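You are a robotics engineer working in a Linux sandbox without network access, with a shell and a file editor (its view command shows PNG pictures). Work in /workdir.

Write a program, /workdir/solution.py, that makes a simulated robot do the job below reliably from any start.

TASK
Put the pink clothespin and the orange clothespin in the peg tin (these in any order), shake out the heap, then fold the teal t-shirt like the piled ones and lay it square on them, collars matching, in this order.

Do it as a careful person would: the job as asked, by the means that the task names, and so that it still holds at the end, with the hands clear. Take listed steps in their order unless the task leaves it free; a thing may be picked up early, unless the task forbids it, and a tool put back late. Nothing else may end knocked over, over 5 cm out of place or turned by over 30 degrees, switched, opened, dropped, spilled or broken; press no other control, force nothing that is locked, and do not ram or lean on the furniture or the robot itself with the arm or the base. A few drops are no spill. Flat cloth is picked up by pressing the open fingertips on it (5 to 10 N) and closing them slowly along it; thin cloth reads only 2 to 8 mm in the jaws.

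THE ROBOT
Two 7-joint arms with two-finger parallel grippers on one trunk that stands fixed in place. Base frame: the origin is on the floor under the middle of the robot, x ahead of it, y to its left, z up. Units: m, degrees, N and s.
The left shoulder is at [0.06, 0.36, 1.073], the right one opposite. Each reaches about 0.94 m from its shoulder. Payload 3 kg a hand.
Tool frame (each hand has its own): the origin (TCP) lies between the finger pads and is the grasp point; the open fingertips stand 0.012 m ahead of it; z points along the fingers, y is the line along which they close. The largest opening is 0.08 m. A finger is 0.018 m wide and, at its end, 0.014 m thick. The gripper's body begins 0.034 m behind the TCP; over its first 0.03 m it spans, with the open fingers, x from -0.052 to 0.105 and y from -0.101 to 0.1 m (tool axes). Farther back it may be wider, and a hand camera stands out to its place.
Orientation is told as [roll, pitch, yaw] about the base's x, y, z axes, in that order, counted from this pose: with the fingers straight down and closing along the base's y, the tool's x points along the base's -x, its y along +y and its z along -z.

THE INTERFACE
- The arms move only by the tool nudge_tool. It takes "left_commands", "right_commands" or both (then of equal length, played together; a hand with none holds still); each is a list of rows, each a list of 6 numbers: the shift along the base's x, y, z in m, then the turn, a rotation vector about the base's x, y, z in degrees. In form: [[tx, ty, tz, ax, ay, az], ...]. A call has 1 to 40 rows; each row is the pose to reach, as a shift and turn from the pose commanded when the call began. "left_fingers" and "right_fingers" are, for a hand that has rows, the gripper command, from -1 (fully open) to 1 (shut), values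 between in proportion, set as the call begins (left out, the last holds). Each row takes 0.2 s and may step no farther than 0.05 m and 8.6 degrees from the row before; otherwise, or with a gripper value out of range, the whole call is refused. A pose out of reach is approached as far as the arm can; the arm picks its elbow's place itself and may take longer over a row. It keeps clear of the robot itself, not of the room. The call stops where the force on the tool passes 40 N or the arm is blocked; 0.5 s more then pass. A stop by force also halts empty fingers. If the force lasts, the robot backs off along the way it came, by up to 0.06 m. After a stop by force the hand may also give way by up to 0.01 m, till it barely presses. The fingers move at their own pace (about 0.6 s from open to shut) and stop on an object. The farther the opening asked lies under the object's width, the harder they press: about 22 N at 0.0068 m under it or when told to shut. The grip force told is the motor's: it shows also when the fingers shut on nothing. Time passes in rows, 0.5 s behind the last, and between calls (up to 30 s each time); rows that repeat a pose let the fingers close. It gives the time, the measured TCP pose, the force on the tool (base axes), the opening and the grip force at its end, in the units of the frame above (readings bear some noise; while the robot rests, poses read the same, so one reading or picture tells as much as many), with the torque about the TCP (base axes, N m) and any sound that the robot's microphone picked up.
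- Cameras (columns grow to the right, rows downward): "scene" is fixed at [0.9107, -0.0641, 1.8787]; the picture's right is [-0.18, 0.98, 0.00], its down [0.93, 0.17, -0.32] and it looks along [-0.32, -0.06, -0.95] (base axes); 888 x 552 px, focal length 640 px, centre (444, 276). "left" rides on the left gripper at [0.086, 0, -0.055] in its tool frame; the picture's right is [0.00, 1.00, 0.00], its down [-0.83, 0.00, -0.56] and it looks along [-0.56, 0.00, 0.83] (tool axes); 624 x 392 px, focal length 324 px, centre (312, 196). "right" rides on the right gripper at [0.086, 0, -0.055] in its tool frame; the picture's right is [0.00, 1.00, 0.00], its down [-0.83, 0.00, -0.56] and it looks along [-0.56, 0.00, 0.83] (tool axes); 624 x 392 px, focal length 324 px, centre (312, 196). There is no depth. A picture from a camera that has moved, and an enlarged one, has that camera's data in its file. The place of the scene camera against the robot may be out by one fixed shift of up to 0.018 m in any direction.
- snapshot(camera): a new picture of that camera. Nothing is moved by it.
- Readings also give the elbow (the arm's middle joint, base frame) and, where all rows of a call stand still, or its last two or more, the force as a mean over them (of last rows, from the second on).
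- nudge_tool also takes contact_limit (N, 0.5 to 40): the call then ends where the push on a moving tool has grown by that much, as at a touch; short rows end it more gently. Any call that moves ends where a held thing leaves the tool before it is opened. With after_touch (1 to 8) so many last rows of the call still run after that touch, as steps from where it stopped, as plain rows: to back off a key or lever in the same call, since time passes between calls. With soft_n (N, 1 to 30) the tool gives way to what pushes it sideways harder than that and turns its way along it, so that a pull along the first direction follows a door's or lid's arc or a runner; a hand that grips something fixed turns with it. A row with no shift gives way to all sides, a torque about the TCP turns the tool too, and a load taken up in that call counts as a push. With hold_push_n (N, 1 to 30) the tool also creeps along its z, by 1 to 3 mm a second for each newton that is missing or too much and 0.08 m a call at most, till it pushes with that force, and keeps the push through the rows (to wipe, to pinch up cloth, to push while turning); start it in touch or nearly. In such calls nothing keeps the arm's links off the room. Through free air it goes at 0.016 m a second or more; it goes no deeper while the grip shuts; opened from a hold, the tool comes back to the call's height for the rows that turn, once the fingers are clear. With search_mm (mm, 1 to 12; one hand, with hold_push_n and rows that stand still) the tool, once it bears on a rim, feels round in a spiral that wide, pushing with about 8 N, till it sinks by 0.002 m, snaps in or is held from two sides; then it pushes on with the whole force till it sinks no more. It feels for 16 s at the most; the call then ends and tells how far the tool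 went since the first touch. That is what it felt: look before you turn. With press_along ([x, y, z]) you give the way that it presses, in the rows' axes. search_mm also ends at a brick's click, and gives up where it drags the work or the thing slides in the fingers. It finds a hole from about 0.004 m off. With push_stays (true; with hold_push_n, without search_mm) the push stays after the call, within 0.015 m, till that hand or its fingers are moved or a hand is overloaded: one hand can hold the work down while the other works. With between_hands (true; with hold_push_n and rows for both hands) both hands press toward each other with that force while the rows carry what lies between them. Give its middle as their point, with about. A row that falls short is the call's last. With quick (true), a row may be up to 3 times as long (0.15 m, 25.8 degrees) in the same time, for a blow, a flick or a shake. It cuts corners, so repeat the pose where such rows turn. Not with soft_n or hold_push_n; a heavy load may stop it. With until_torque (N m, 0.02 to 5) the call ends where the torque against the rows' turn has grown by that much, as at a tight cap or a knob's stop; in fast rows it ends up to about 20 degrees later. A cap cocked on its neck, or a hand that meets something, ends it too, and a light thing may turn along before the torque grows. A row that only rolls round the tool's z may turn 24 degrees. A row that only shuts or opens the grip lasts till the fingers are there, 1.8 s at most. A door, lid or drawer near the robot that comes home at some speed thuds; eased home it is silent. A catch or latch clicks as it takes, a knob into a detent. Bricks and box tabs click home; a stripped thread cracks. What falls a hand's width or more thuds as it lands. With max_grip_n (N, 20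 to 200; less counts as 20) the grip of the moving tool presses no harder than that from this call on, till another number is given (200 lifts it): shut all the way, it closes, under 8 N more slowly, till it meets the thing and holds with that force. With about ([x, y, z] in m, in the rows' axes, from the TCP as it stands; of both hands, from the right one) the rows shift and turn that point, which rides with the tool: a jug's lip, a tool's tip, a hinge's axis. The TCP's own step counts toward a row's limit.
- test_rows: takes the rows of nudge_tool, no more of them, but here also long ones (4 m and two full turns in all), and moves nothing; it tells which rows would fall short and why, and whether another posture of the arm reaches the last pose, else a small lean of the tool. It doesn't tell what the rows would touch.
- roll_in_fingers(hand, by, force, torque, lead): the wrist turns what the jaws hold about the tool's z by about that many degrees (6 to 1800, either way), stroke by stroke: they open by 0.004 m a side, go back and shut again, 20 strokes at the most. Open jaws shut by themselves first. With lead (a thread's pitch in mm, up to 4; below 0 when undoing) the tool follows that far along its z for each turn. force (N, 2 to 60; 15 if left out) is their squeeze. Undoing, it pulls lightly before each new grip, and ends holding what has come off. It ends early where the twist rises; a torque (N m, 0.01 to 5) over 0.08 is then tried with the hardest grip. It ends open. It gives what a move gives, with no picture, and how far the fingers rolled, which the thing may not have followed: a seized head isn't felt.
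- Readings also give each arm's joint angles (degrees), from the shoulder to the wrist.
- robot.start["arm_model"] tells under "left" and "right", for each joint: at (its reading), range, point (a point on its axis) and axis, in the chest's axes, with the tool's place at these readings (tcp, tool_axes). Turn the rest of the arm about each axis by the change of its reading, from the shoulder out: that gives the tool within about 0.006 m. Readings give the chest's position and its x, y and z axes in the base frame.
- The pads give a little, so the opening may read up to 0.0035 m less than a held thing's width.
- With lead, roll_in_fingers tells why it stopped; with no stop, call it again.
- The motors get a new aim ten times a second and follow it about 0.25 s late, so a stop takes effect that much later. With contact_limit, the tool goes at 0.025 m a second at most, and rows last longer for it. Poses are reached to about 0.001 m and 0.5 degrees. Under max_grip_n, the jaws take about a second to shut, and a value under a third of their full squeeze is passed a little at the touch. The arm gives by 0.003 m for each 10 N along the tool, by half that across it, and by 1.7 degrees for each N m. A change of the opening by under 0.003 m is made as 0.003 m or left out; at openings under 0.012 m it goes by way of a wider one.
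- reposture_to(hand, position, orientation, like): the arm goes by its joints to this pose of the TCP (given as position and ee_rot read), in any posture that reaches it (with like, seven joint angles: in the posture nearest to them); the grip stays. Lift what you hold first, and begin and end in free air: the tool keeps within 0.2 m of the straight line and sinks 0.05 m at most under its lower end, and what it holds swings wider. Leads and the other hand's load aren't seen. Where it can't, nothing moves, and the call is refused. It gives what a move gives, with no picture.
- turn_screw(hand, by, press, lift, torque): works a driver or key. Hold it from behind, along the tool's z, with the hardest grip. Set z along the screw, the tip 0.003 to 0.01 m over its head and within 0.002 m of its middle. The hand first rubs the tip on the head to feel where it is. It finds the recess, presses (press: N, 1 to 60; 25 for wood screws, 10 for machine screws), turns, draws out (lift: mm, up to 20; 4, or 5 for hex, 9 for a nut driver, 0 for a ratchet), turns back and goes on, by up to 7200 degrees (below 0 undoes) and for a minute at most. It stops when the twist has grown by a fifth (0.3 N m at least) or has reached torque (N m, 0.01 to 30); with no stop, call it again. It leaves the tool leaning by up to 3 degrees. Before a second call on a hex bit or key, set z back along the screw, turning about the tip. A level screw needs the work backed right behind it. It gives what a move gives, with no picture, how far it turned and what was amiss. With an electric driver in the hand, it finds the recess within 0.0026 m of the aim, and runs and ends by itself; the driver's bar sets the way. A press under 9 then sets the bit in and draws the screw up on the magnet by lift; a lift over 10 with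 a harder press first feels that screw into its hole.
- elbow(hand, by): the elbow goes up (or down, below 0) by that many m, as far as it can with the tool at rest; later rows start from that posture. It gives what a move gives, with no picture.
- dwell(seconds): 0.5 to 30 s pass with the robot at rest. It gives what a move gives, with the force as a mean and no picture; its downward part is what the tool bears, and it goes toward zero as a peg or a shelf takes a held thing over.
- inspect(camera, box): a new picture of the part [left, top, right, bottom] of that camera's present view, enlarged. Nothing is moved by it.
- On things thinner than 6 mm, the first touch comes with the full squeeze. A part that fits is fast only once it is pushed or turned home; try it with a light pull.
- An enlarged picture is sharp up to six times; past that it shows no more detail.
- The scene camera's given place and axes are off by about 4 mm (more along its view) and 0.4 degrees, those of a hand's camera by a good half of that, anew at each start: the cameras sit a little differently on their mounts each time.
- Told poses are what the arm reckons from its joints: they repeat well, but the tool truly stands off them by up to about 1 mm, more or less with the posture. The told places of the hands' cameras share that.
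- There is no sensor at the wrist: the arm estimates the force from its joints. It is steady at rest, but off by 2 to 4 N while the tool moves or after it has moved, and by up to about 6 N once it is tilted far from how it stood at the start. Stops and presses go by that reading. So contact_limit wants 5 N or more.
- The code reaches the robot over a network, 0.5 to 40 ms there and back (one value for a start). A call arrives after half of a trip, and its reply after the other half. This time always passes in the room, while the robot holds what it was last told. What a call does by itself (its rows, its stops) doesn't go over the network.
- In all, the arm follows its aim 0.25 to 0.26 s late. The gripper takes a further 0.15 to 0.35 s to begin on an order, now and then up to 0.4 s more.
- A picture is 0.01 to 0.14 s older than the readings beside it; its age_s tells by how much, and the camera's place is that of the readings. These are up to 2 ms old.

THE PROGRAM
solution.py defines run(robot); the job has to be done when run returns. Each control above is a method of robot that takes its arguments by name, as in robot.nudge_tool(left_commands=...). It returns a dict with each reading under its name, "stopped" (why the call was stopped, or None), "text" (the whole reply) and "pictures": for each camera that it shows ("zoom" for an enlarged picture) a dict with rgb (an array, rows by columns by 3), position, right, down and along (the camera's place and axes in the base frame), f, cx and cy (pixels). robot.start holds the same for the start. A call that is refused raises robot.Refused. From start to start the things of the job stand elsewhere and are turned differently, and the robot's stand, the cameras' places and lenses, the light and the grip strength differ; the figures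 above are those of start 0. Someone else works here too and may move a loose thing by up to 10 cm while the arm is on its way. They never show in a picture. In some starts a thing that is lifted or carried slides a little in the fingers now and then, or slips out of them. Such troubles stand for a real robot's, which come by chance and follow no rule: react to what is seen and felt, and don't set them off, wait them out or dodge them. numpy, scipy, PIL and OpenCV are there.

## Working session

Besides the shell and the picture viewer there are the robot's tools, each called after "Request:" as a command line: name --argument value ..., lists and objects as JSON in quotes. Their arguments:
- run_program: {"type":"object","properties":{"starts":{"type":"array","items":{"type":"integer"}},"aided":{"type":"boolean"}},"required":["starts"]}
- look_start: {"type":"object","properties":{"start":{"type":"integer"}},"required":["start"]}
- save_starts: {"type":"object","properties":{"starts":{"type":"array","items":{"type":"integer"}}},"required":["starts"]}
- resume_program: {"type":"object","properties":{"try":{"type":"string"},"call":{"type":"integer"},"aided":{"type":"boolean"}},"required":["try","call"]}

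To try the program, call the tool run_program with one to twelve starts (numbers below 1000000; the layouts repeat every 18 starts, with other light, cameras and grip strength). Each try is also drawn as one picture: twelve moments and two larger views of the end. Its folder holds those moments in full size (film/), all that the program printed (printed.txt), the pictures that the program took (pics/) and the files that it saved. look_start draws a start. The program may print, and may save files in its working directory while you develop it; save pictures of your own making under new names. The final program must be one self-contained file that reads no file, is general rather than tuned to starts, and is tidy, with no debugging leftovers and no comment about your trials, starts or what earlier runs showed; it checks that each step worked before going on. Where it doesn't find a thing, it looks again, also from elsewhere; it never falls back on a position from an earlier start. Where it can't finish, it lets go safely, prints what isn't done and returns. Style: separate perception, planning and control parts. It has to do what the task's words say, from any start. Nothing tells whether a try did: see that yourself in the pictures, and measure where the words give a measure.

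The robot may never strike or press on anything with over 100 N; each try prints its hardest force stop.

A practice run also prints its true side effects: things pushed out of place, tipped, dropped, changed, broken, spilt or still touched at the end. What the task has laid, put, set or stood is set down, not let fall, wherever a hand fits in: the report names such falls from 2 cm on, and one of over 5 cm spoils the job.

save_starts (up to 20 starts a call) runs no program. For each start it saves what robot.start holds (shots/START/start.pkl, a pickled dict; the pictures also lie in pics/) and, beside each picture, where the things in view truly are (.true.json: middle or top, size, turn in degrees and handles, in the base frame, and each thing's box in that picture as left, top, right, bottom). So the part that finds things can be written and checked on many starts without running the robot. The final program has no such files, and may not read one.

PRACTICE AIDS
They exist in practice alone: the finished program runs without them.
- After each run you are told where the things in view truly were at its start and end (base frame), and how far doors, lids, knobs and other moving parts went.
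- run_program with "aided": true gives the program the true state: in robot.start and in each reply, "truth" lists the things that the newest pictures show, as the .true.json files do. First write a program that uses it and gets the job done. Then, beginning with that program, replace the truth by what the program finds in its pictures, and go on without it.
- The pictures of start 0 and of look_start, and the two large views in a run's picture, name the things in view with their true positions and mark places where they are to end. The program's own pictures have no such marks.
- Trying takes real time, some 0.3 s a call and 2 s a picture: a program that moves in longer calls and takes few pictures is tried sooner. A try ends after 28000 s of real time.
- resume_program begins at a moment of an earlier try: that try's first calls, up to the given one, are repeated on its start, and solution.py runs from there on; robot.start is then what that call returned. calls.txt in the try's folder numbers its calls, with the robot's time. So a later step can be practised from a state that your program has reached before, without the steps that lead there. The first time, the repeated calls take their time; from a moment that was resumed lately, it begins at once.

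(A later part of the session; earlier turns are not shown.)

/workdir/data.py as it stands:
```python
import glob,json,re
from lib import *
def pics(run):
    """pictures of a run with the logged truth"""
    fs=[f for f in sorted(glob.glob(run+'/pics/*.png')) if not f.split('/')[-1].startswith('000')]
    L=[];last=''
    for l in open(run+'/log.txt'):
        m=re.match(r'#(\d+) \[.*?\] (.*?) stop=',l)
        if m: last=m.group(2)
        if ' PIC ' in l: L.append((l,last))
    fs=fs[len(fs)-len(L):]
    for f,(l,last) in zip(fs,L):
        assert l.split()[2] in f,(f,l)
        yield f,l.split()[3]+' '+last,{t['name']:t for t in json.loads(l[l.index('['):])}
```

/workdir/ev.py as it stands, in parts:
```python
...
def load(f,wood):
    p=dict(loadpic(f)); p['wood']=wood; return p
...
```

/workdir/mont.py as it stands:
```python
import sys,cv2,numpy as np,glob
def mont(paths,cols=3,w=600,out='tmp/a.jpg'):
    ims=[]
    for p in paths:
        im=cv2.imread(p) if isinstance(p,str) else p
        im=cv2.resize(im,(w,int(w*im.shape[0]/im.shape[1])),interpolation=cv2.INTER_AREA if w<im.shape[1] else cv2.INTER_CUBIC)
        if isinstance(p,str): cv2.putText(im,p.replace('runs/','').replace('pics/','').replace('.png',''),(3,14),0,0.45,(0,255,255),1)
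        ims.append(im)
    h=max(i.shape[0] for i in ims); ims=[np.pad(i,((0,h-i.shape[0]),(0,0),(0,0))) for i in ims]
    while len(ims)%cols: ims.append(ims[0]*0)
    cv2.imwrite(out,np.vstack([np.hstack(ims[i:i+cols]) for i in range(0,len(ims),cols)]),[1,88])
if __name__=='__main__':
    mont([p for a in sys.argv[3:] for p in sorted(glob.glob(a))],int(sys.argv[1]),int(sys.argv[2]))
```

```bash
cd /workdir && python ev.py '030_*'; ls runs | tail -14; ls runs/030_*65* | head -20
```

```text
030_start54  err [15, 4] far [141, -141] mid [140, -144] near [147, -136] Lend [-182, 157] M [-179, 160] Rend [-173, 167] | turned [663, -433] -39 home off [-20, -22]
030_start55  err [14, 1] far [135, -139] mid [136, -142] near [139, -136] Lend [-179, 169] M [-181, 173] Rend [-180, 184] | turned [662, -421] -36 home off [-6, -5]
030_start58  err [19, 6] far [131, -135] mid [139, -136] near [142, -132] Lend [-186, 152] M [-190, 145] Rend [-189, 153] | turned [661, -423] -39 home off [-19, -2]
030_start59  err [15, 6] far [132, -140] mid [140, -147] near [141, -143] Lend [-186, 157] M [-175, 155] Rend [-179, 157] | turned [663, -433] -40 home off [4, -1]
030_start60  err [16, 4] far [134, -128] mid [137, -134] near [147, -136] Lend [-180, 150] M [-179, 150] Rend [-183, 159] | turned [666, -435] -40 home off [0, -4]
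030_start62  err [12, 0] far [131, -137] mid [133, -139] near [142, -132] Lend [-183, 155] M [-177, 154] Rend [-180, 171] | turned [664, -426] -37 home off [7, -2]
030_start63  err [23, 2] far [142, -133] mid [139, -138] near [141, -125] Lend [-187, 157] M [-179, 159] Rend [-173, 165] | turned [656, -425] -40 home off [-20, 0]
030_start64  err [11, 13] far [140, -140] mid [145, -144] near [156, -139] Lend [-184, 153] M [-186, 153] Rend [-187, 162] | turned [663, -420] -37 home off [-13, -2]
030_start65  err [27, 4] far [134, -144] mid [136, -146] near [139, -124] Lend [-183, 164] M [-181, 162] Rend [-183, 171] | turned [657, -418] -37 home off [3, -5]
030_start67  err [14, 11] far [141, -139] mid [146, -138] near [154, -140] Lend [-189, 165] M [-186, 156] Rend [-182, 157] | turned [660, -421] -36 home off [4, 10]
030_start69  err [22, 3] far [142, -137] mid [141, -139] near [144, -140] Lend [-184, 170] M [-181, 167] Rend [-164, 175] | turned [665, -428] -39 home off [-12, 3]
030_start71  err [10, 6] far [142, -137] mid [142, -140] near [149, -138] Lend [-187, 153] M [-183, 158] Rend [-184, 159] | turned [668, -429] -39 home off [4, 8]
029_start52
029_start53
030_start54
030_start55
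030_start58
030_start59
030_start60
030_start62
030_start63
030_start64
030_start65
030_start67
030_start69
030_start71
calls.txt
film
film.png
pics
printed.txt
solution.py
```

View /workdir/tmp/a2.jpg

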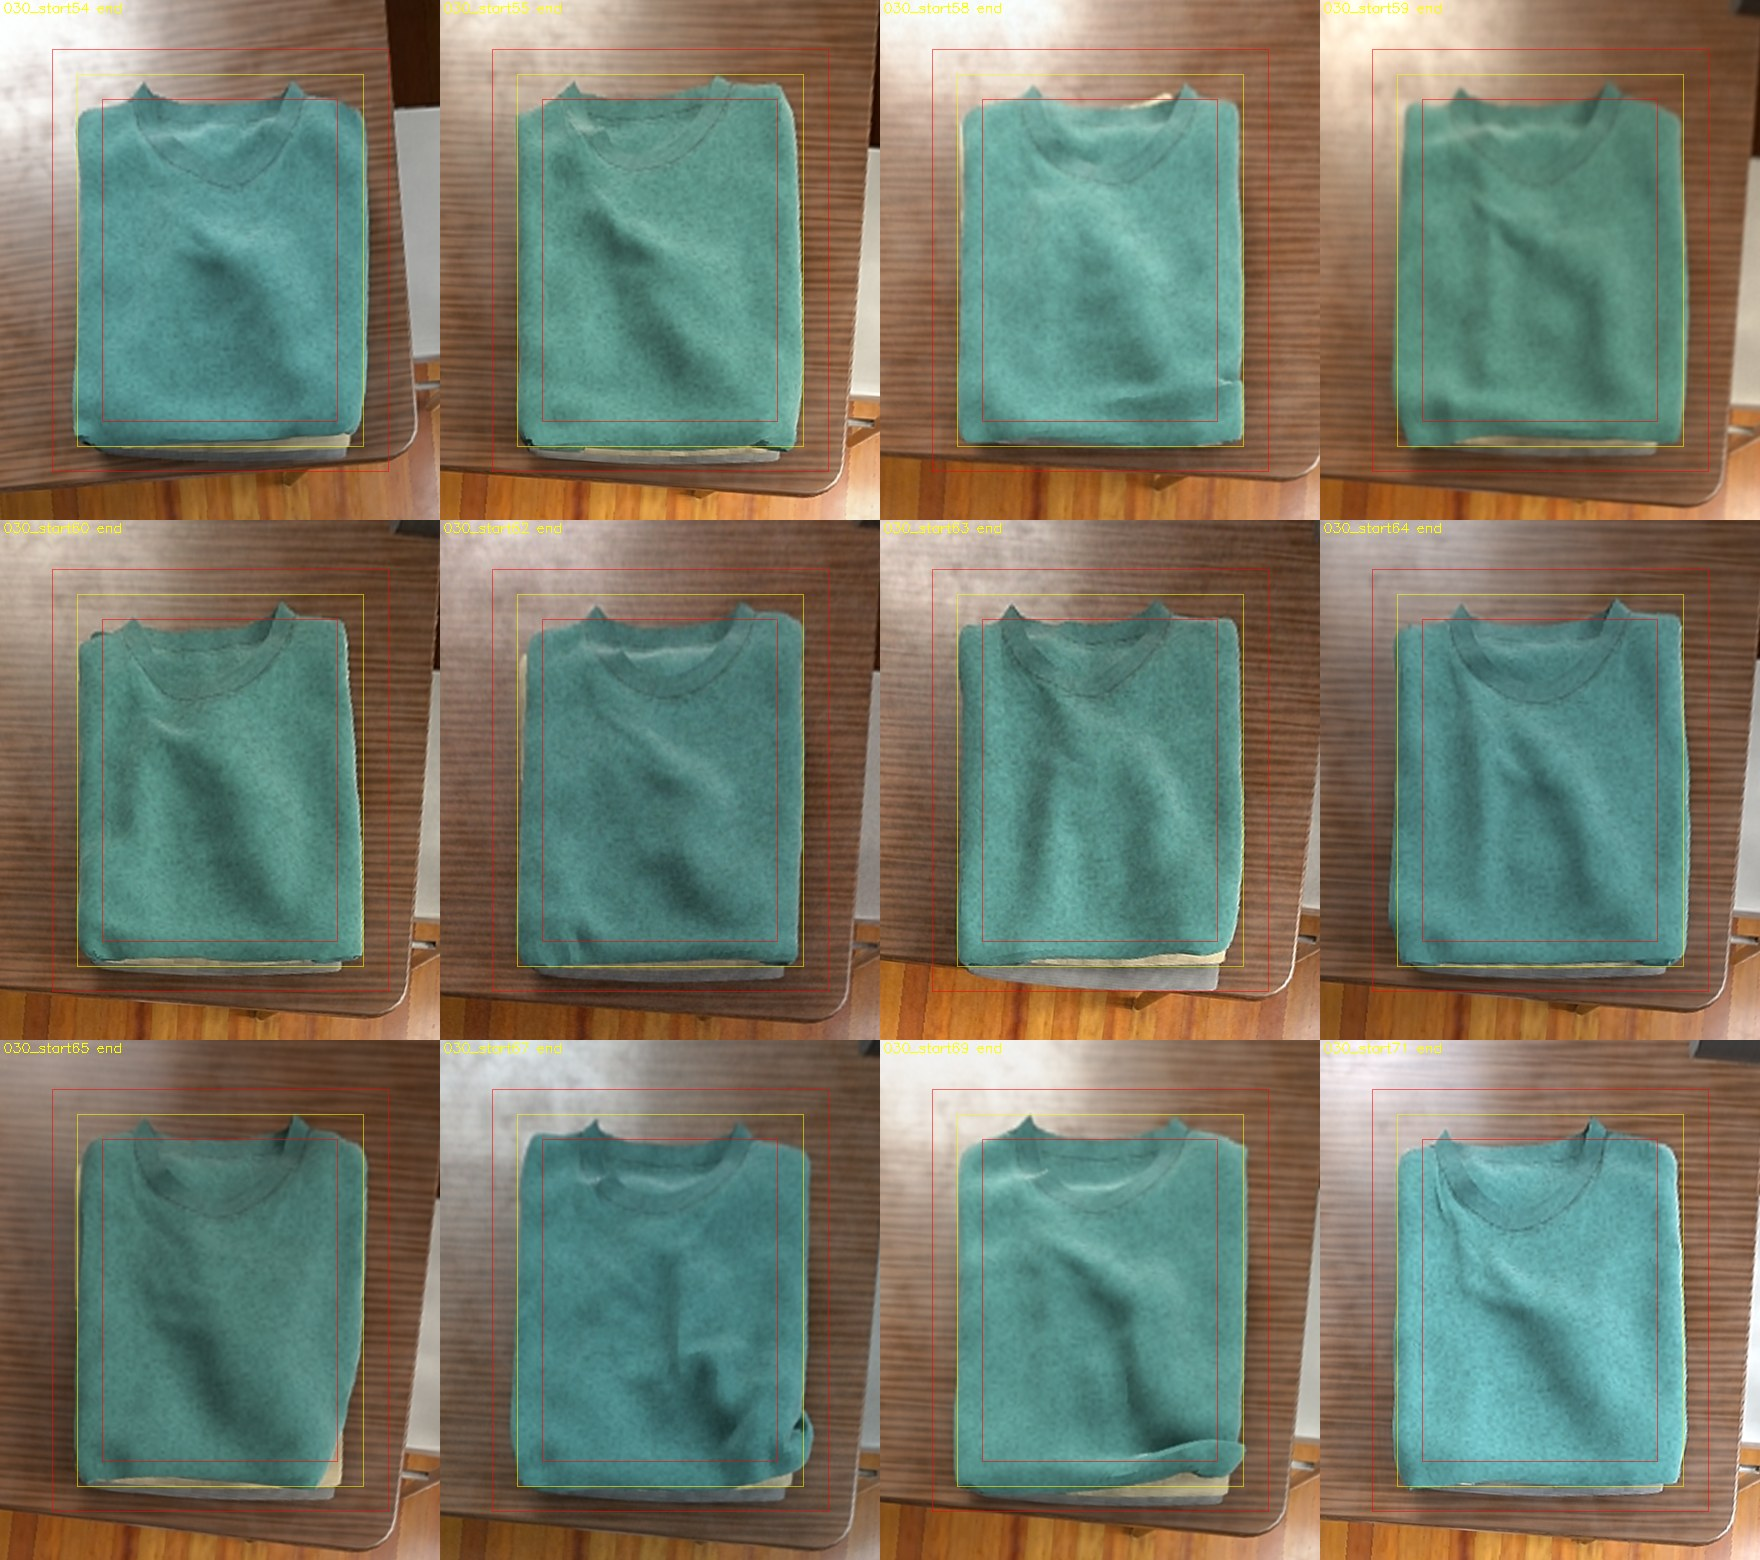

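```bash
cd /workdir && tail -75 runs/030_start69/calls.txt | cut -c1-220; ls runs/030_start69/pics | tail -30; ls *.py | tr '\n' ' '
```

```text
127 196.2 s nudge_tool
128 198.7 s nudge_tool
129 198.7 s snapshot
130 200.1 s nudge_tool
131 201.3 s nudge_tool
132 203.5 s nudge_tool
133 203.5 s snapshot
134 203.6 s snapshot
135 206.2 s reposture_to
136 210.1 s reposture_to
137 211.4 s nudge_tool
138 212.9 s nudge_tool
139 214.9 s nudge_tool
140 216.8 s nudge_tool
141 220.9 s nudge_tool
142 222.1 s nudge_tool
143 223.4 s nudge_tool
144 225.3 s nudge_tool
145 227.2 s nudge_tool
146 231.3 s nudge_tool
147 232.6 s nudge_tool
148 236.6 s nudge_tool
149 238.9 s nudge_tool
150 240.7 s nudge_tool
151 243.0 s nudge_tool
152 244.4 s nudge_tool
153 245.5 s nudge_tool
154 247.2 s nudge_tool
155 247.2 s snapshot
156 249.4 s nudge_tool
157 251.3 s nudge_tool
158 253.2 s nudge_tool
159 256.9 s nudge_tool
160 258.1 s nudge_tool
161 259.4 s nudge_tool
162 260.8 s nudge_tool
163 262.1 s nudge_tool
164 264.4 s nudge_tool
165 264.4 s snapshot
166 267.6 s nudge_tool
167 270.4 s nudge_tool
168 272.3 s nudge_tool
169 276.2 s nudge_tool
170 276.9 s nudge_tool
171 280.8 s nudge_tool
172 282.1 s nudge_tool
173 287.0 s nudge_tool
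174 288.3 s nudge_tool
175 289.7 s nudge_tool
176 291.4 s nudge_tool
177 292.6 s nudge_tool
178 292.6 s snapshot
179 295.7 s nudge_tool
180 296.9 s nudge_tool
181 298.6 s nudge_tool
182 302.1 s nudge_tool
183 303.8 s nudge_tool
184 305.4 s nudge_tool
185 305.4 s snapshot
186 306.9 s nudge_tool
187 310.4 s nudge_tool
188 312.0 s nudge_tool
189 313.9 s nudge_tool
190 315.3 s nudge_tool
191 317.0 s nudge_tool
192 318.4 s nudge_tool
193 320.7 s nudge_tool
194 322.4 s nudge_tool
195 324.2 s nudge_tool
196 325.9 s nudge_tool
197 327.6 s nudge_tool
198 329.3 s nudge_tool
199 330.5 s nudge_tool
200 332.1 s nudge_tool
201 332.1 s snapshot
095_right.json
095_right.png
104_right.json
104_right.png
113_right.json
113_right.png
115_left.json
115_left.png
116_right.json
116_right.png
129_right.json
129_right.png
144_left.json
144_left.png
156_scene.json
156_scene.png
160_left.json
160_left.png
161_right.json
161_right.png
185_left.json
185_left.png
197_right.json
197_right.png
211_right.json
211_right.png
219_right.json
219_right.png
237_right.json
237_right.png
chain.py clear.py common.py crop.py ctl.py data.py ev.py exp.py exp_fold.py exp_swing.py exp_t.py fin.py kin.py lg.py lib.py mock.py mock2.py mock3.py mont.py notes.py opt.py see.py sol.py solution.py st.py t.py t2.py t_cross.py t_dbl.py t_end.py t_fin.py t_gap.py t_h.py t_hang.py t_neck.py t_pat.py t_pinch.py t_skew.py t_sl.py t_tab.py t_w.py tv.py 
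```

View /workdir/tmp/a1.jpg

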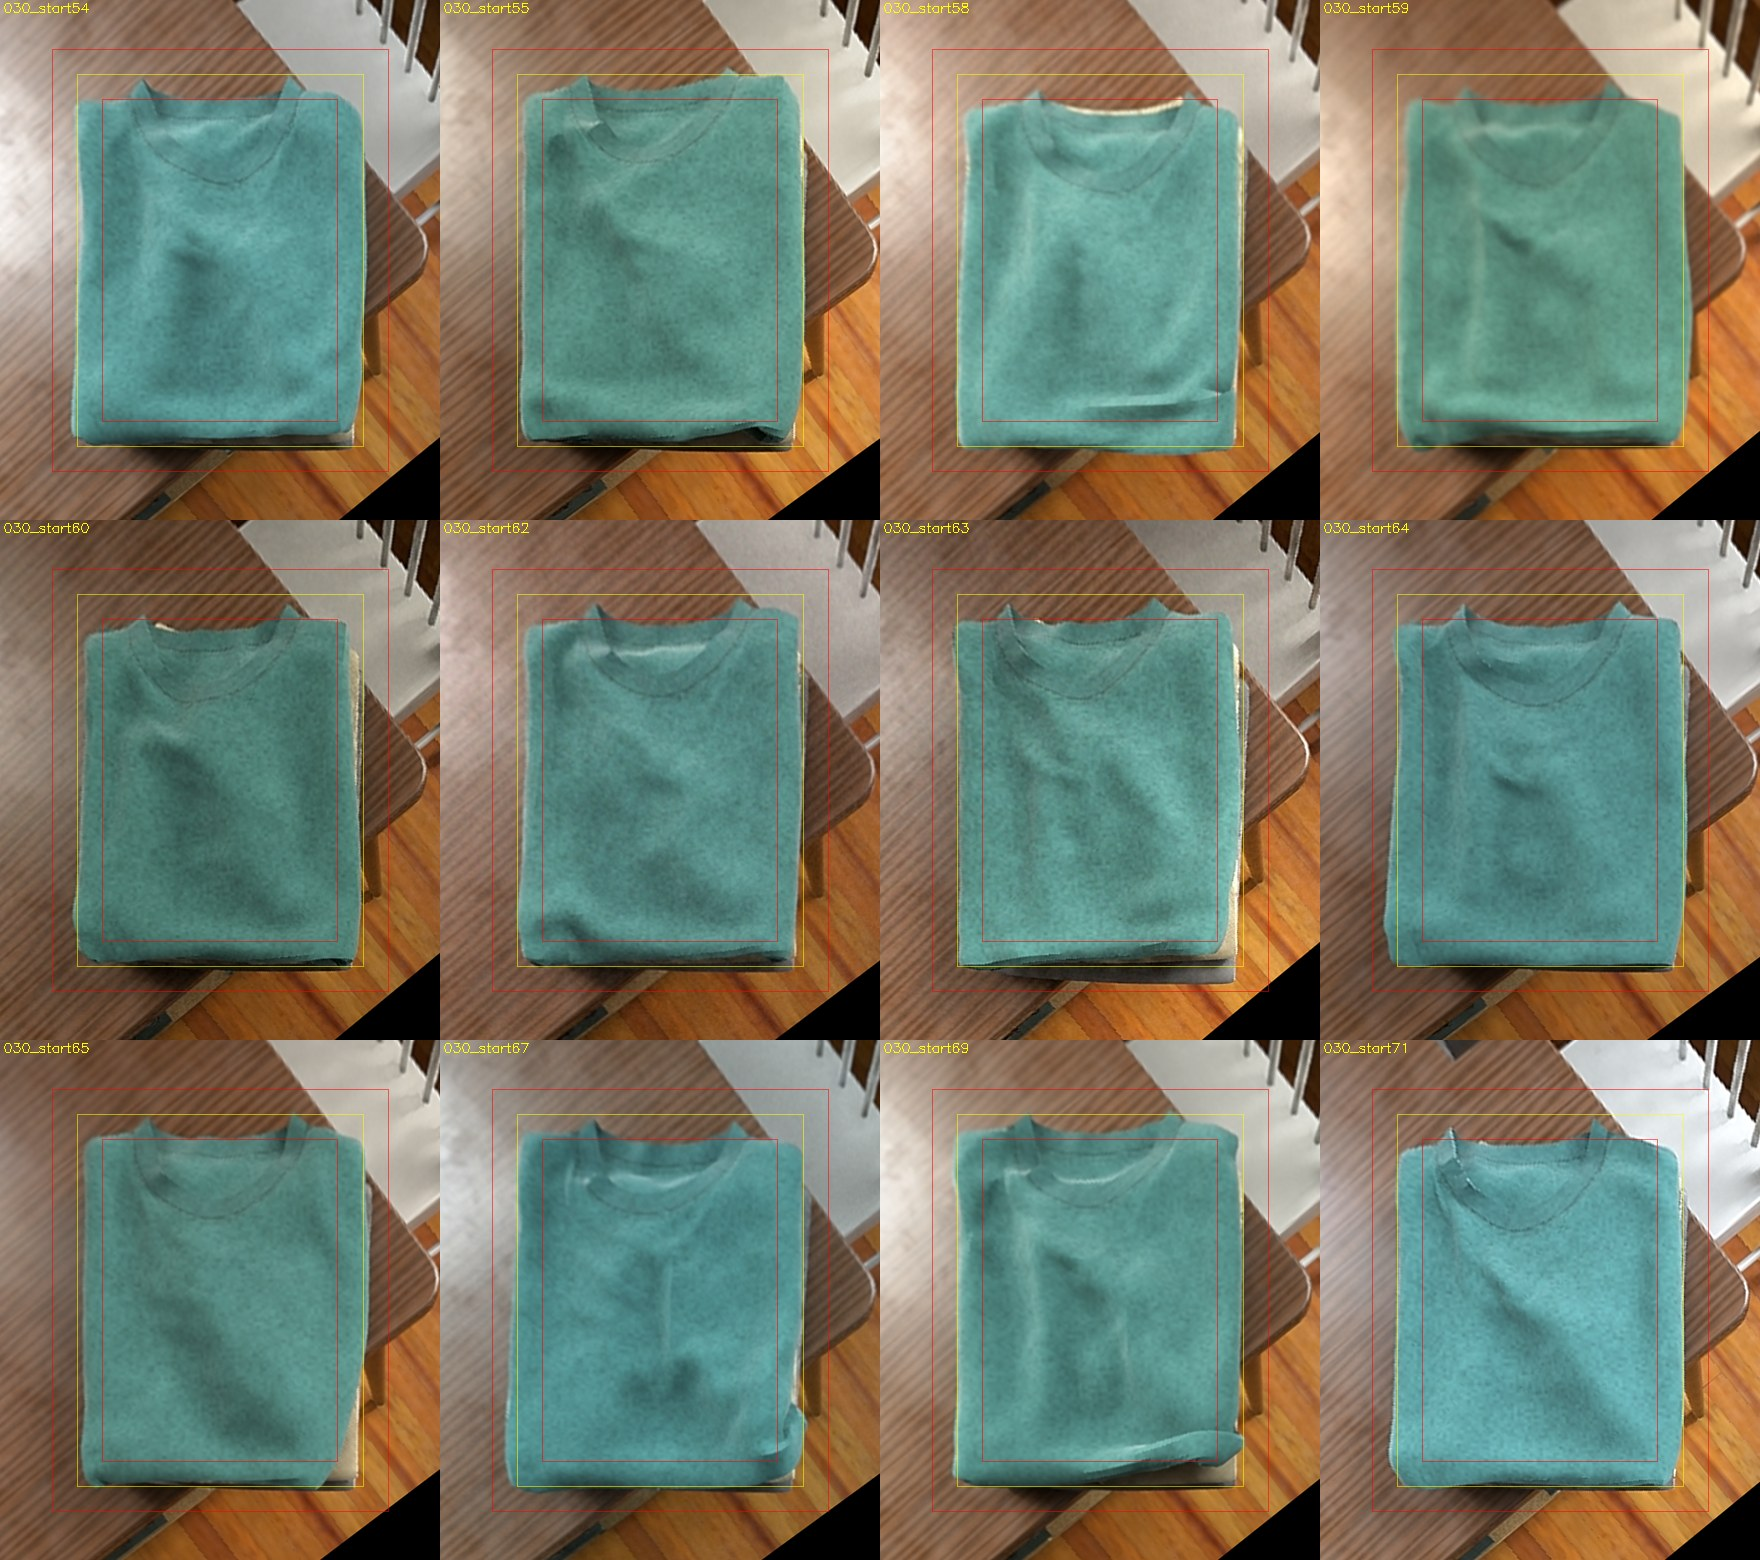

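```bash
cd /workdir && cat t_dbl.py | head -40; cat mont.py; python - <<'E'
import glob,json,re,cv2,numpy as np
from mont import mont
A=[]
for r in sorted(glob.glob('runs/030_*')):
    fs=[f for f in sorted(glob.glob(r+'/pics/*_right.png')) if '/000' not in f]
    J=[json.load(open(f[:-4]+'.json')) for f in fs]
    k=[i for i,j in enumerate(J) if np.linalg.norm(np.array(j['position'])-[0.398,-0.441,1.309])<0.012][-1]
    im=cv2.imread(fs[k-1]); cv2.putText(im,r[5:],(3,16),0,0.6,(0,255,255),2); A.append(im)
mont(A,3,600)
E
```

```text
import glob,json,numpy as np,re,cv2,sys,os
from lib import *
from mont import mont
A=[];B=[]
for r in sorted(glob.glob('runs/'+sys.argv[1])):
    fs=[f for f in sorted(glob.glob(r+'/pics/*.png')) if '/000' not in f]
    k=[i for i,f in enumerate(fs) if 'right' in f and np.linalg.norm(np.array(json.load(open(f[:-4]+'.json'))['position'])-[0.398,-0.441,1.309])<0.012][-1]
    f=fs[k-2]
    im=ortho(loadpic(f),0.757,(0.52,0.95),(-0.45,0.15),0.00125)[:,:,::-1].copy(); cv2.putText(im,f[9:],(3,12),0,0.45,(0,255,255),1); A.append(im)
    f=fs[k-1]
    im=cv2.imread(f); cv2.putText(im,f[9:],(3,12),0,0.45,(0,255,255),1); B.append(im)
mont(A,4,A[0].shape[1]); os.replace('tmp/a.jpg','tmp/a1.jpg'); mont(B,4,480); os.replace('tmp/a.jpg','tmp/a2.jpg')
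import sys,cv2,numpy as np,glob
def mont(paths,cols=3,w=600,out='tmp/a.jpg'):
    ims=[]
    for p in paths:
        im=cv2.imread(p) if isinstance(p,str) else p
        im=cv2.resize(im,(w,int(w*im.shape[0]/im.shape[1])),interpolation=cv2.INTER_AREA if w<im.shape[1] else cv2.INTER_CUBIC)
        if isinstance(p,str): cv2.putText(im,p.replace('runs/','').replace('pics/','').replace('.png',''),(3,14),0,0.45,(0,255,255),1)
        ims.append(im)
    h=max(i.shape[0] for i in ims); ims=[np.pad(i,((0,h-i.shape[0]),(0,0),(0,0))) for i in ims]
    while len(ims)%cols: ims.append(ims[0]*0)
    cv2.imwrite(out,np.vstack([np.hstack(ims[i:i+cols]) for i in range(0,len(ims),cols)]),[1,88])
if __name__=='__main__':
    mont([p for a in sys.argv[3:] for p in sorted(glob.glob(a))],int(sys.argv[1]),int(sys.argv[2]))
```

View /workdir/tmp/a.jpg

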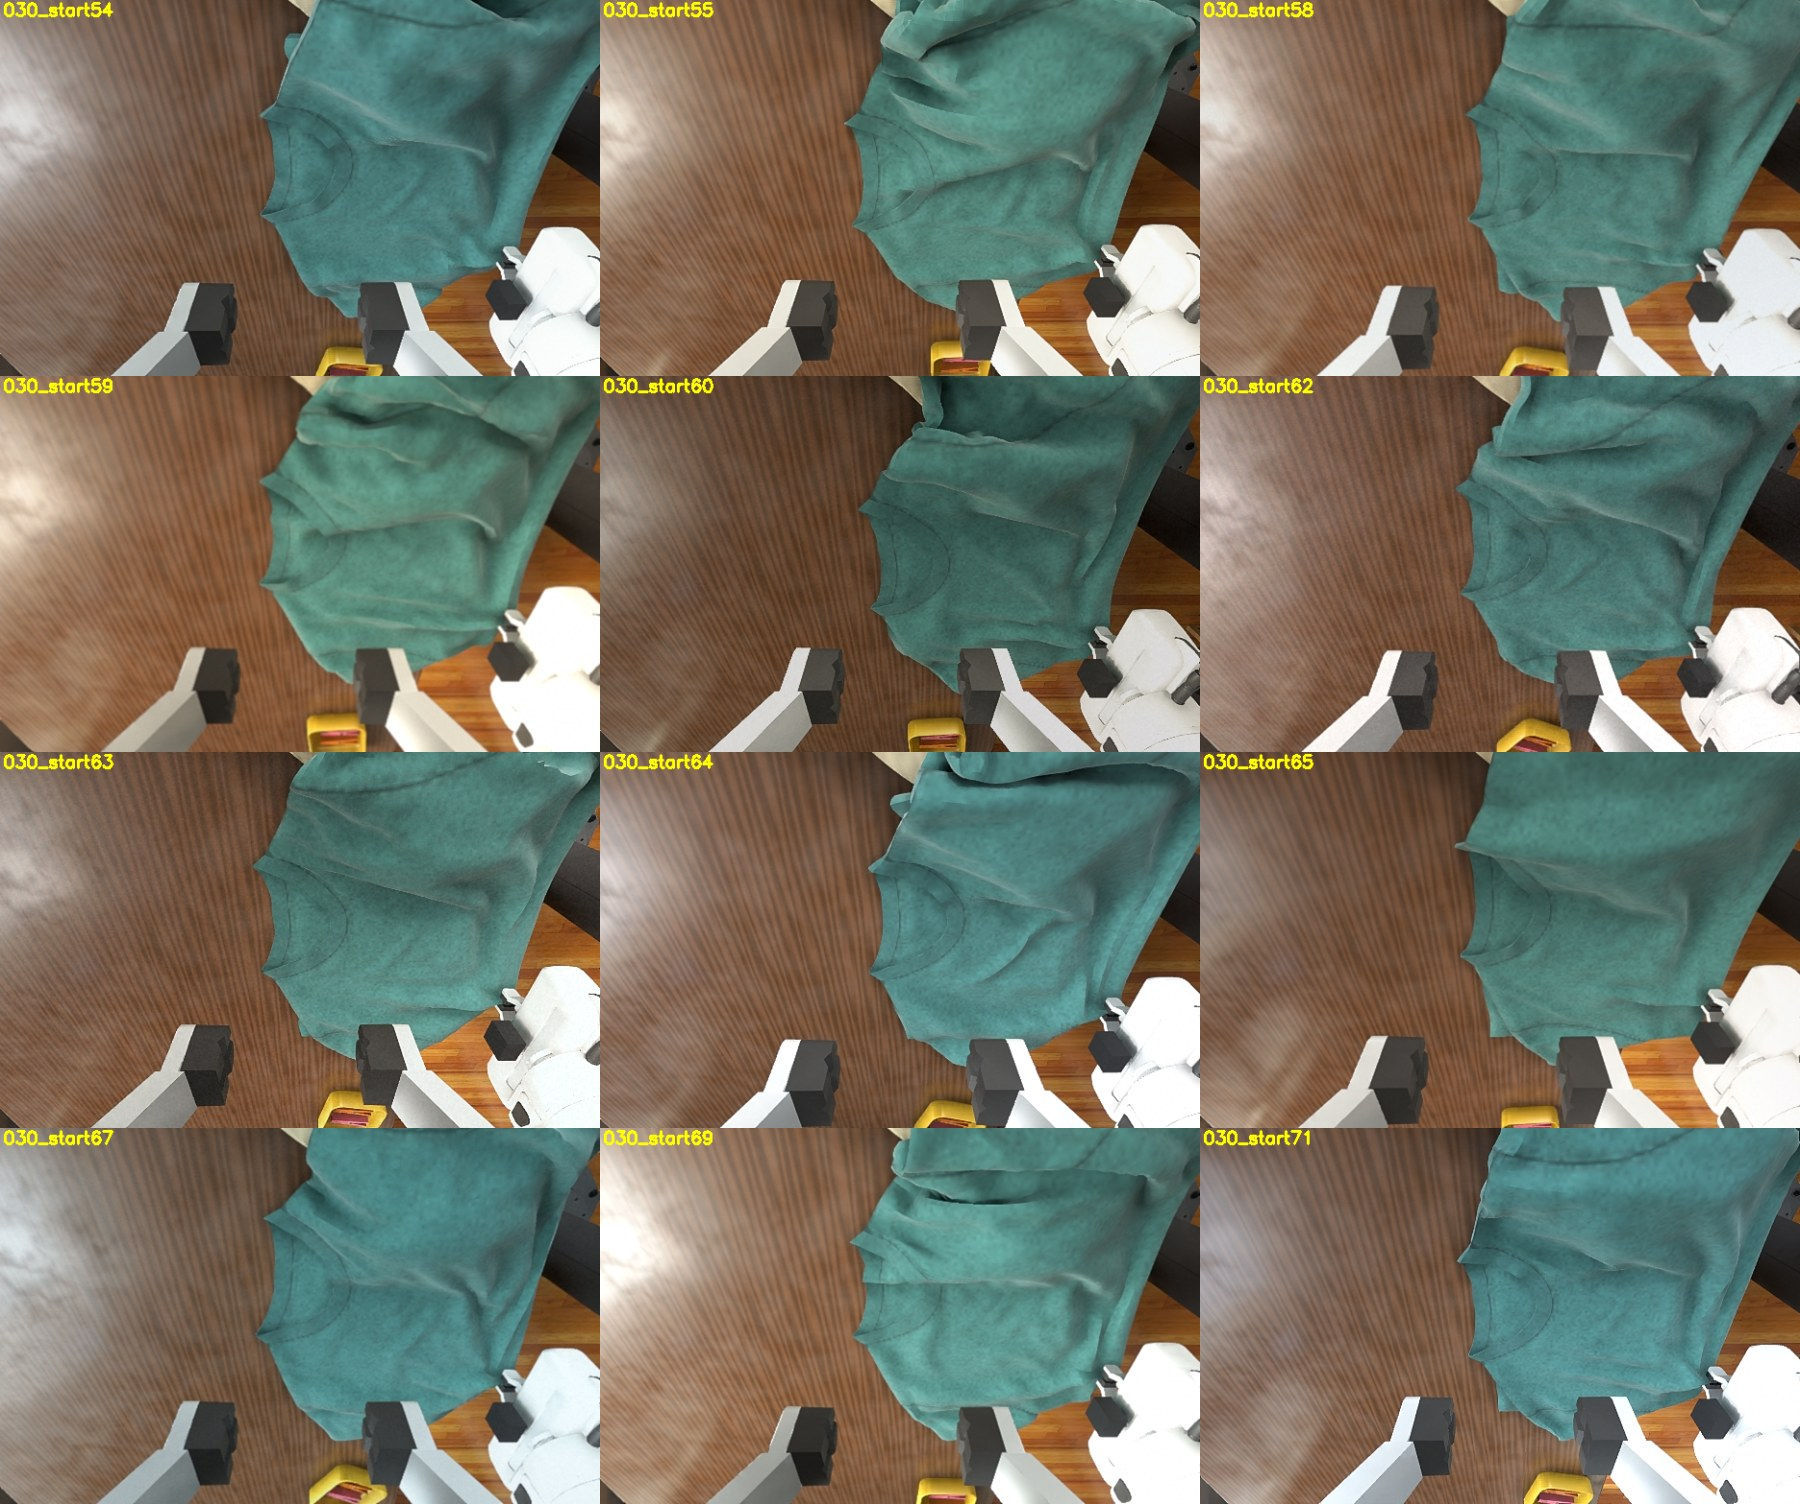

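```bash
cd /workdir && ls runs | sed 's/_start.*//' | uniq -c | tail -12; for r in 026 027 028 029; do f=$(ls -d runs/${r}_* | head -1); echo == $f; grep -n -A22 "def lay_on_pile" $f/solution.py | grep -E "span|deeper|rest" ; grep -E "^(DEEPER|GATHER|FOLD_END|TO_AND_FRO|PLEAT|COLLAR_HALF|SIDE_FOLD)" -A0 $f/solution.py; grep -A5 "^def to_and_fro" $f/solution.py | tail -4; done; tail -42 runs/029_start52/printed.txt | cut -c1-250
```

```text
     12 019
     12 020
     12 021
      4 022
      2 023
     12 024
     12 025
     12 026
     12 027
     12 028
     12 029
     12 030
== runs/026_start0
980-        span = float(np.linalg.norm(end - start))
981-        arms.travel(both([line_hold(Place(start, bearing(end - start)), 0.92, span - 0.008, yaws),
982-                          line_hold(Place(np.array([0.53, -0.14]), -25), 1.29, span - 0.008, yaws),
983-                          line_hold(Place(pile.point(-0.174, 0.12), pile.angle), 1.29, span - 0.008, yaws)]))
984-        note('SPAN', span)
985-        span = self.stretch(span + 0.04) - 0.008
986-        stages = [line_hold(line, height, span, yaws) for line, height in to_and_fro(pile, span, V['shifts'])]
987-        arms.travel(both(stages[:1]), rest=2)
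COLLAR_HALF = 0.336                                     # from the neck to the fold across the waist
SIDE_FOLD = 0.128                                       # from the middle of the shirt to the folds along it
    way = [([max(landing - shift, -0.155) for shift in shifts], height)
           for landing, height in ((0.157, 0.50), (0.09, 0.43), (0.021, 0.36), (-0.06, 0.305))]
    way += [([left, left], height) for left, height in ((-0.145, 0.28), (0.093, 0.05), (0.118, 0.032))]
    return [(Place(pile.point(-0.174, fold), pile.angle + np.degrees(np.arcsin((collar - fold) / span))), PILE_TOP + height)
== runs/027_start1
1098-        span = float(np.linalg.norm(end - start))
1101-        arms.travel(both([line_hold(line, z, span - 0.008, yaws) for line, z in lift]))
1102-        note('SPAN', span)
1103-        stages = to_and_fro(pile, self.stretch(span + 0.04) - 0.008, yaws)
1104-        arms.travel(both(stages[:1]), rest=2)
COLLAR_HALF = 0.336                                     # from the neck to the fold across the waist
SIDE_FOLD = 0.128                                       # from the middle of the shirt to the folds along it
DEEPER_PINCH = 0.011                                    # the collar end is held this much farther in than the fold end
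--
TO_AND_FRO = [(0.057, 0.50, 0), (-0.01, 0.43, 0), (-0.079, 0.36, 0), (-0.155, 0.305, 0), (-0.145, 0.28, 0),
    askew = np.degrees(np.arcsin(DEEPER_PINCH / span))
    return [line_hold(Place(pile.point(-0.178, left), pile.angle - share * askew), PILE_TOP + height, span, yaws,
                      -(1 - share) * DEEPER_PINCH) for left, height, share in TO_AND_FRO]
# ---------------------------------------------------------------------------------------------
== runs/028_start18
1105-        span = float(np.linalg.norm(end - start))
1108-        arms.travel(both([line_hold(line, z, span - 0.008, yaws) for line, z in lift]))
1109-        note('SPAN', span); note('PILEAT', pile.centre, pile.angle)
1110-        stages = to_and_fro(pile, span + 0.008, yaws)
1111-        arms.travel(both(stages[:1]), rest=2)
COLLAR_HALF = 0.336                                     # from the neck to the fold across the waist
SIDE_FOLD = 0.128                                       # from the middle of the shirt to the folds along it
DEEPER_PINCH = 0.011                                    # the collar end is held this much farther in than the fold end
--
TO_AND_FRO = [(0.057, 0.50, 0), (-0.01, 0.43, 0), (-0.079, 0.36, 0), (-0.155, 0.305, 0), (-0.145, 0.28, 0),
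    askew = np.degrees(np.arcsin(DEEPER_PINCH / span))
    return [line_hold(Place(pile.point(-0.178, left), pile.angle - share * askew), PILE_TOP + height, span, yaws,
                      -(1 - share) * DEEPER_PINCH) for left, height, share in TO_AND_FRO]
# ---------------------------------------------------------------------------------------------
== runs/029_start37
1105-        span = float(np.linalg.norm(end - start))
1108-        arms.travel(both([line_hold(line, z, span - 0.008, yaws) for line, z in lift]))
1109-        note('SPAN', span); note('PILEAT', pile.centre, pile.angle)
1110-        stages = to_and_fro(pile, span + 0.008, yaws)
1111-        arms.travel(both(stages[:1]), rest=2)
COLLAR_HALF = 0.336                                     # from the neck to the fold across the waist
SIDE_FOLD = 0.128                                       # from the middle of the shirt to the folds along it
DEEPER_PINCH = 0.011                                    # the collar end is held this much farther in than the fold end
--
TO_AND_FRO = [(0.057, 0.50, 0), (-0.01, 0.43, 0), (-0.079, 0.36, 0), (-0.155, 0.305, 0), (-0.145, 0.28, 0),
    askew = np.degrees(np.arcsin(DEEPER_PINCH / span))
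    return [line_hold(Place(pile.point(-0.178, left), pile.angle - share * askew), PILE_TOP + height, span, yaws,
                      -(1 - share) * DEEPER_PINCH) for left, height, share in TO_AND_FRO]
# ---------------------------------------------------------------------------------------------
Not done: shaking out the heap and folding the shirt (the pile did not slide as it should)
```

```bash
cd /workdir && cat t_hang.py | head -40; cat t_skew.py | head -40; cat t_gap.py | head -30
```

```text
from data import pics
import glob,re,sys,numpy as np
for run in sorted(glob.glob('runs/'+sys.argv[1]),key=lambda r:int(re.findall(r'\d+',r)[-1])):
    A=list(pics(run))
    P=[(f,c,t) for f,c,t in A if re.match('(look:\\d+ )?lay_on_pile',c) and 'scene' in f]
    if not P: continue
    b=[t['folded beige t-shirt'] for f,c,t in A if 'folded beige t-shirt' in t and t['folded beige t-shirt']['yaw']<-120][-1]
    c=np.array(b['centre'][:2]); a=np.radians(b['yaw']+90); R=np.array([[np.cos(a),np.sin(a)],[-np.sin(a),np.cos(a)]])
    loc=lambda p:' '.join('%4d'%v for v in 1000*np.r_[R@(np.array(p[:2])-c),p[2]-0.789])
    for k in map(int,sys.argv[2].split(',')):
        T=P[k][2].get('teal t-shirt')
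        if T: print(run[-7:].rjust(8),k,b['yaw']+90,'|hemL',loc(T['own_corners'][0]),'|hemR',loc(T['own_corners'][1]),'|slR',loc(T['own_corners'][2]),'|slL',loc(T['own_corners'][3]),'|neck',loc(T['neck']))
from data import pics
import glob,re,sys,json,numpy as np
rows=[]
for run in sorted(sum((glob.glob('runs/'+g) for g in sys.argv[1:]),[]),key=lambda r:(r[5:8],int(re.findall(r'\d+',r)[-1]))):
    L=open(run+'/log.txt').read()
    if 'ENDGAP' not in L: continue
    A=list(pics(run))
    W=[t for f,c,t in A if 'take_waist' in c][0]['teal t-shirt']; F=[t for f,c,t in A if 'take_fold_end' in c and 'left' in f][0]['teal t-shirt']; E=[t for f,c,t in A if 'take_collar_end' in c][0]['teal t-shirt']
    nf=re.findall(r'NECKFIT (\[.*?\]) (\S+) (\S+)',L); cr=re.search(r'CROSS (\[.*?\]) (\S+) (\[.*?\]) (\S+) (\[.*?\]) (\S+) (\S+)',L).groups()
    n=np.array(json.loads(nf[0][0])); na=float(nf[0][1]); ax=float(cr[1])+90; h=np.array(json.loads(cr[2])); ha=float(cr[3])
    fe=re.search(r'FOLDEDGE (\[.*?\]) (\S+) (\S+)',L).groups(); held=json.loads(fe[0]); Ly=held[1]+float(fe[2])
    K=np.array(W['own_corners']); w=np.array(json.loads(cr[0])); d=np.array([np.cos(np.radians(ax-90)),np.sin(np.radians(ax-90))])
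    pl,pr=w+d*float(cr[5]),w+d*float(cr[6])
    sw="'swing': 1" in L
    gaps=re.findall(r'pinch:\d+ take_waist.*\n.*gap (\S+).*\n.*gap (\S+)',L)[-1]
    Lx=0.455 if '025' in run else 0.52 if '026' in run else 0.455
    k=np.array(F['own_corners']); e=np.array(E['own_corners'])
    print(run[5:].ljust(12),'sw',int(sw),'neck %.1f hem %.1f ax %.1f len %.3f'%(na,ha,ax,np.linalg.norm(n-h)),'hemLy %.3f hemRy %.3f'%(K[0][1]-pl[1],K[1][1]-pr[1]),'g',*gaps,'| laid hemL %.3f %.3f hemR %.3f neck %.3f %.3f'%(k[0][0]-0.572,k[0][1]-Ly,k[1][0]-0.572,F['neck'][0]-0.572,F['neck'][1]-Ly),'| drag hemL %.3f %.3f hemR %.3f neck %.3f %.3f'%(e[0][0]-Lx,e[0][1]-Ly,e[1][0]-Lx,E['neck'][0]-Lx,E['neck'][1]-Ly),nf[-1][1][:5])
import sys,re,json,glob,numpy as np
from data import pics
for run in sorted(glob.glob('runs/'+sys.argv[1]),key=lambda r:int(re.findall(r'\d+',r)[-1])):
    L=open(run+'/log.txt').read().split('\n'); out=[]
    for i,l in enumerate(L):
        m=re.match(r'#(\d+) .*?\] pinch:(\d+) (\w+):',l)
        if m and i>3 and 'press' in [x for x in L[:i] if x.startswith('#')][-1]:
            for k,h in ((1,'l'),(2,'r')):
                g=float(re.search(r'gap ([\d.]+)',L[i+k]).group(1)); g0=float(re.search(r'gap ([\d.]+)',L[i+k-3]).group(1))
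                if g0-g>0.005:
                    a=[json.loads(x) for x in re.findall(r'\[.*?\]',L[i+k])]; b=[json.loads(x) for x in re.findall(r'\[.*?\]',L[i+k-3])]
                    out.append(f"{m.group(3)[5:]}{h} {g*1000:.1f}"+(f" (z {b[0][2]*1000-750:.1f}>{a[0][2]*1000-750:.1f} F {b[2][2]:.0f}>{a[2][2]:.0f} p{a[1][1]:.0f} r{a[1][0]:.0f})" if 'collar' in m.group(3) else ''))
    hem=[]
    for f,c,t in pics(run):
        if c.startswith('lay_on_pile') and 'teal t-shirt' in t and t['teal t-shirt']['top_z']>1.1: hem.append(round(t['teal t-shirt']['own_corners'][0][2]-0.789,2))
    print(run[9:],'; '.join(out),'| hem z',hem)
```

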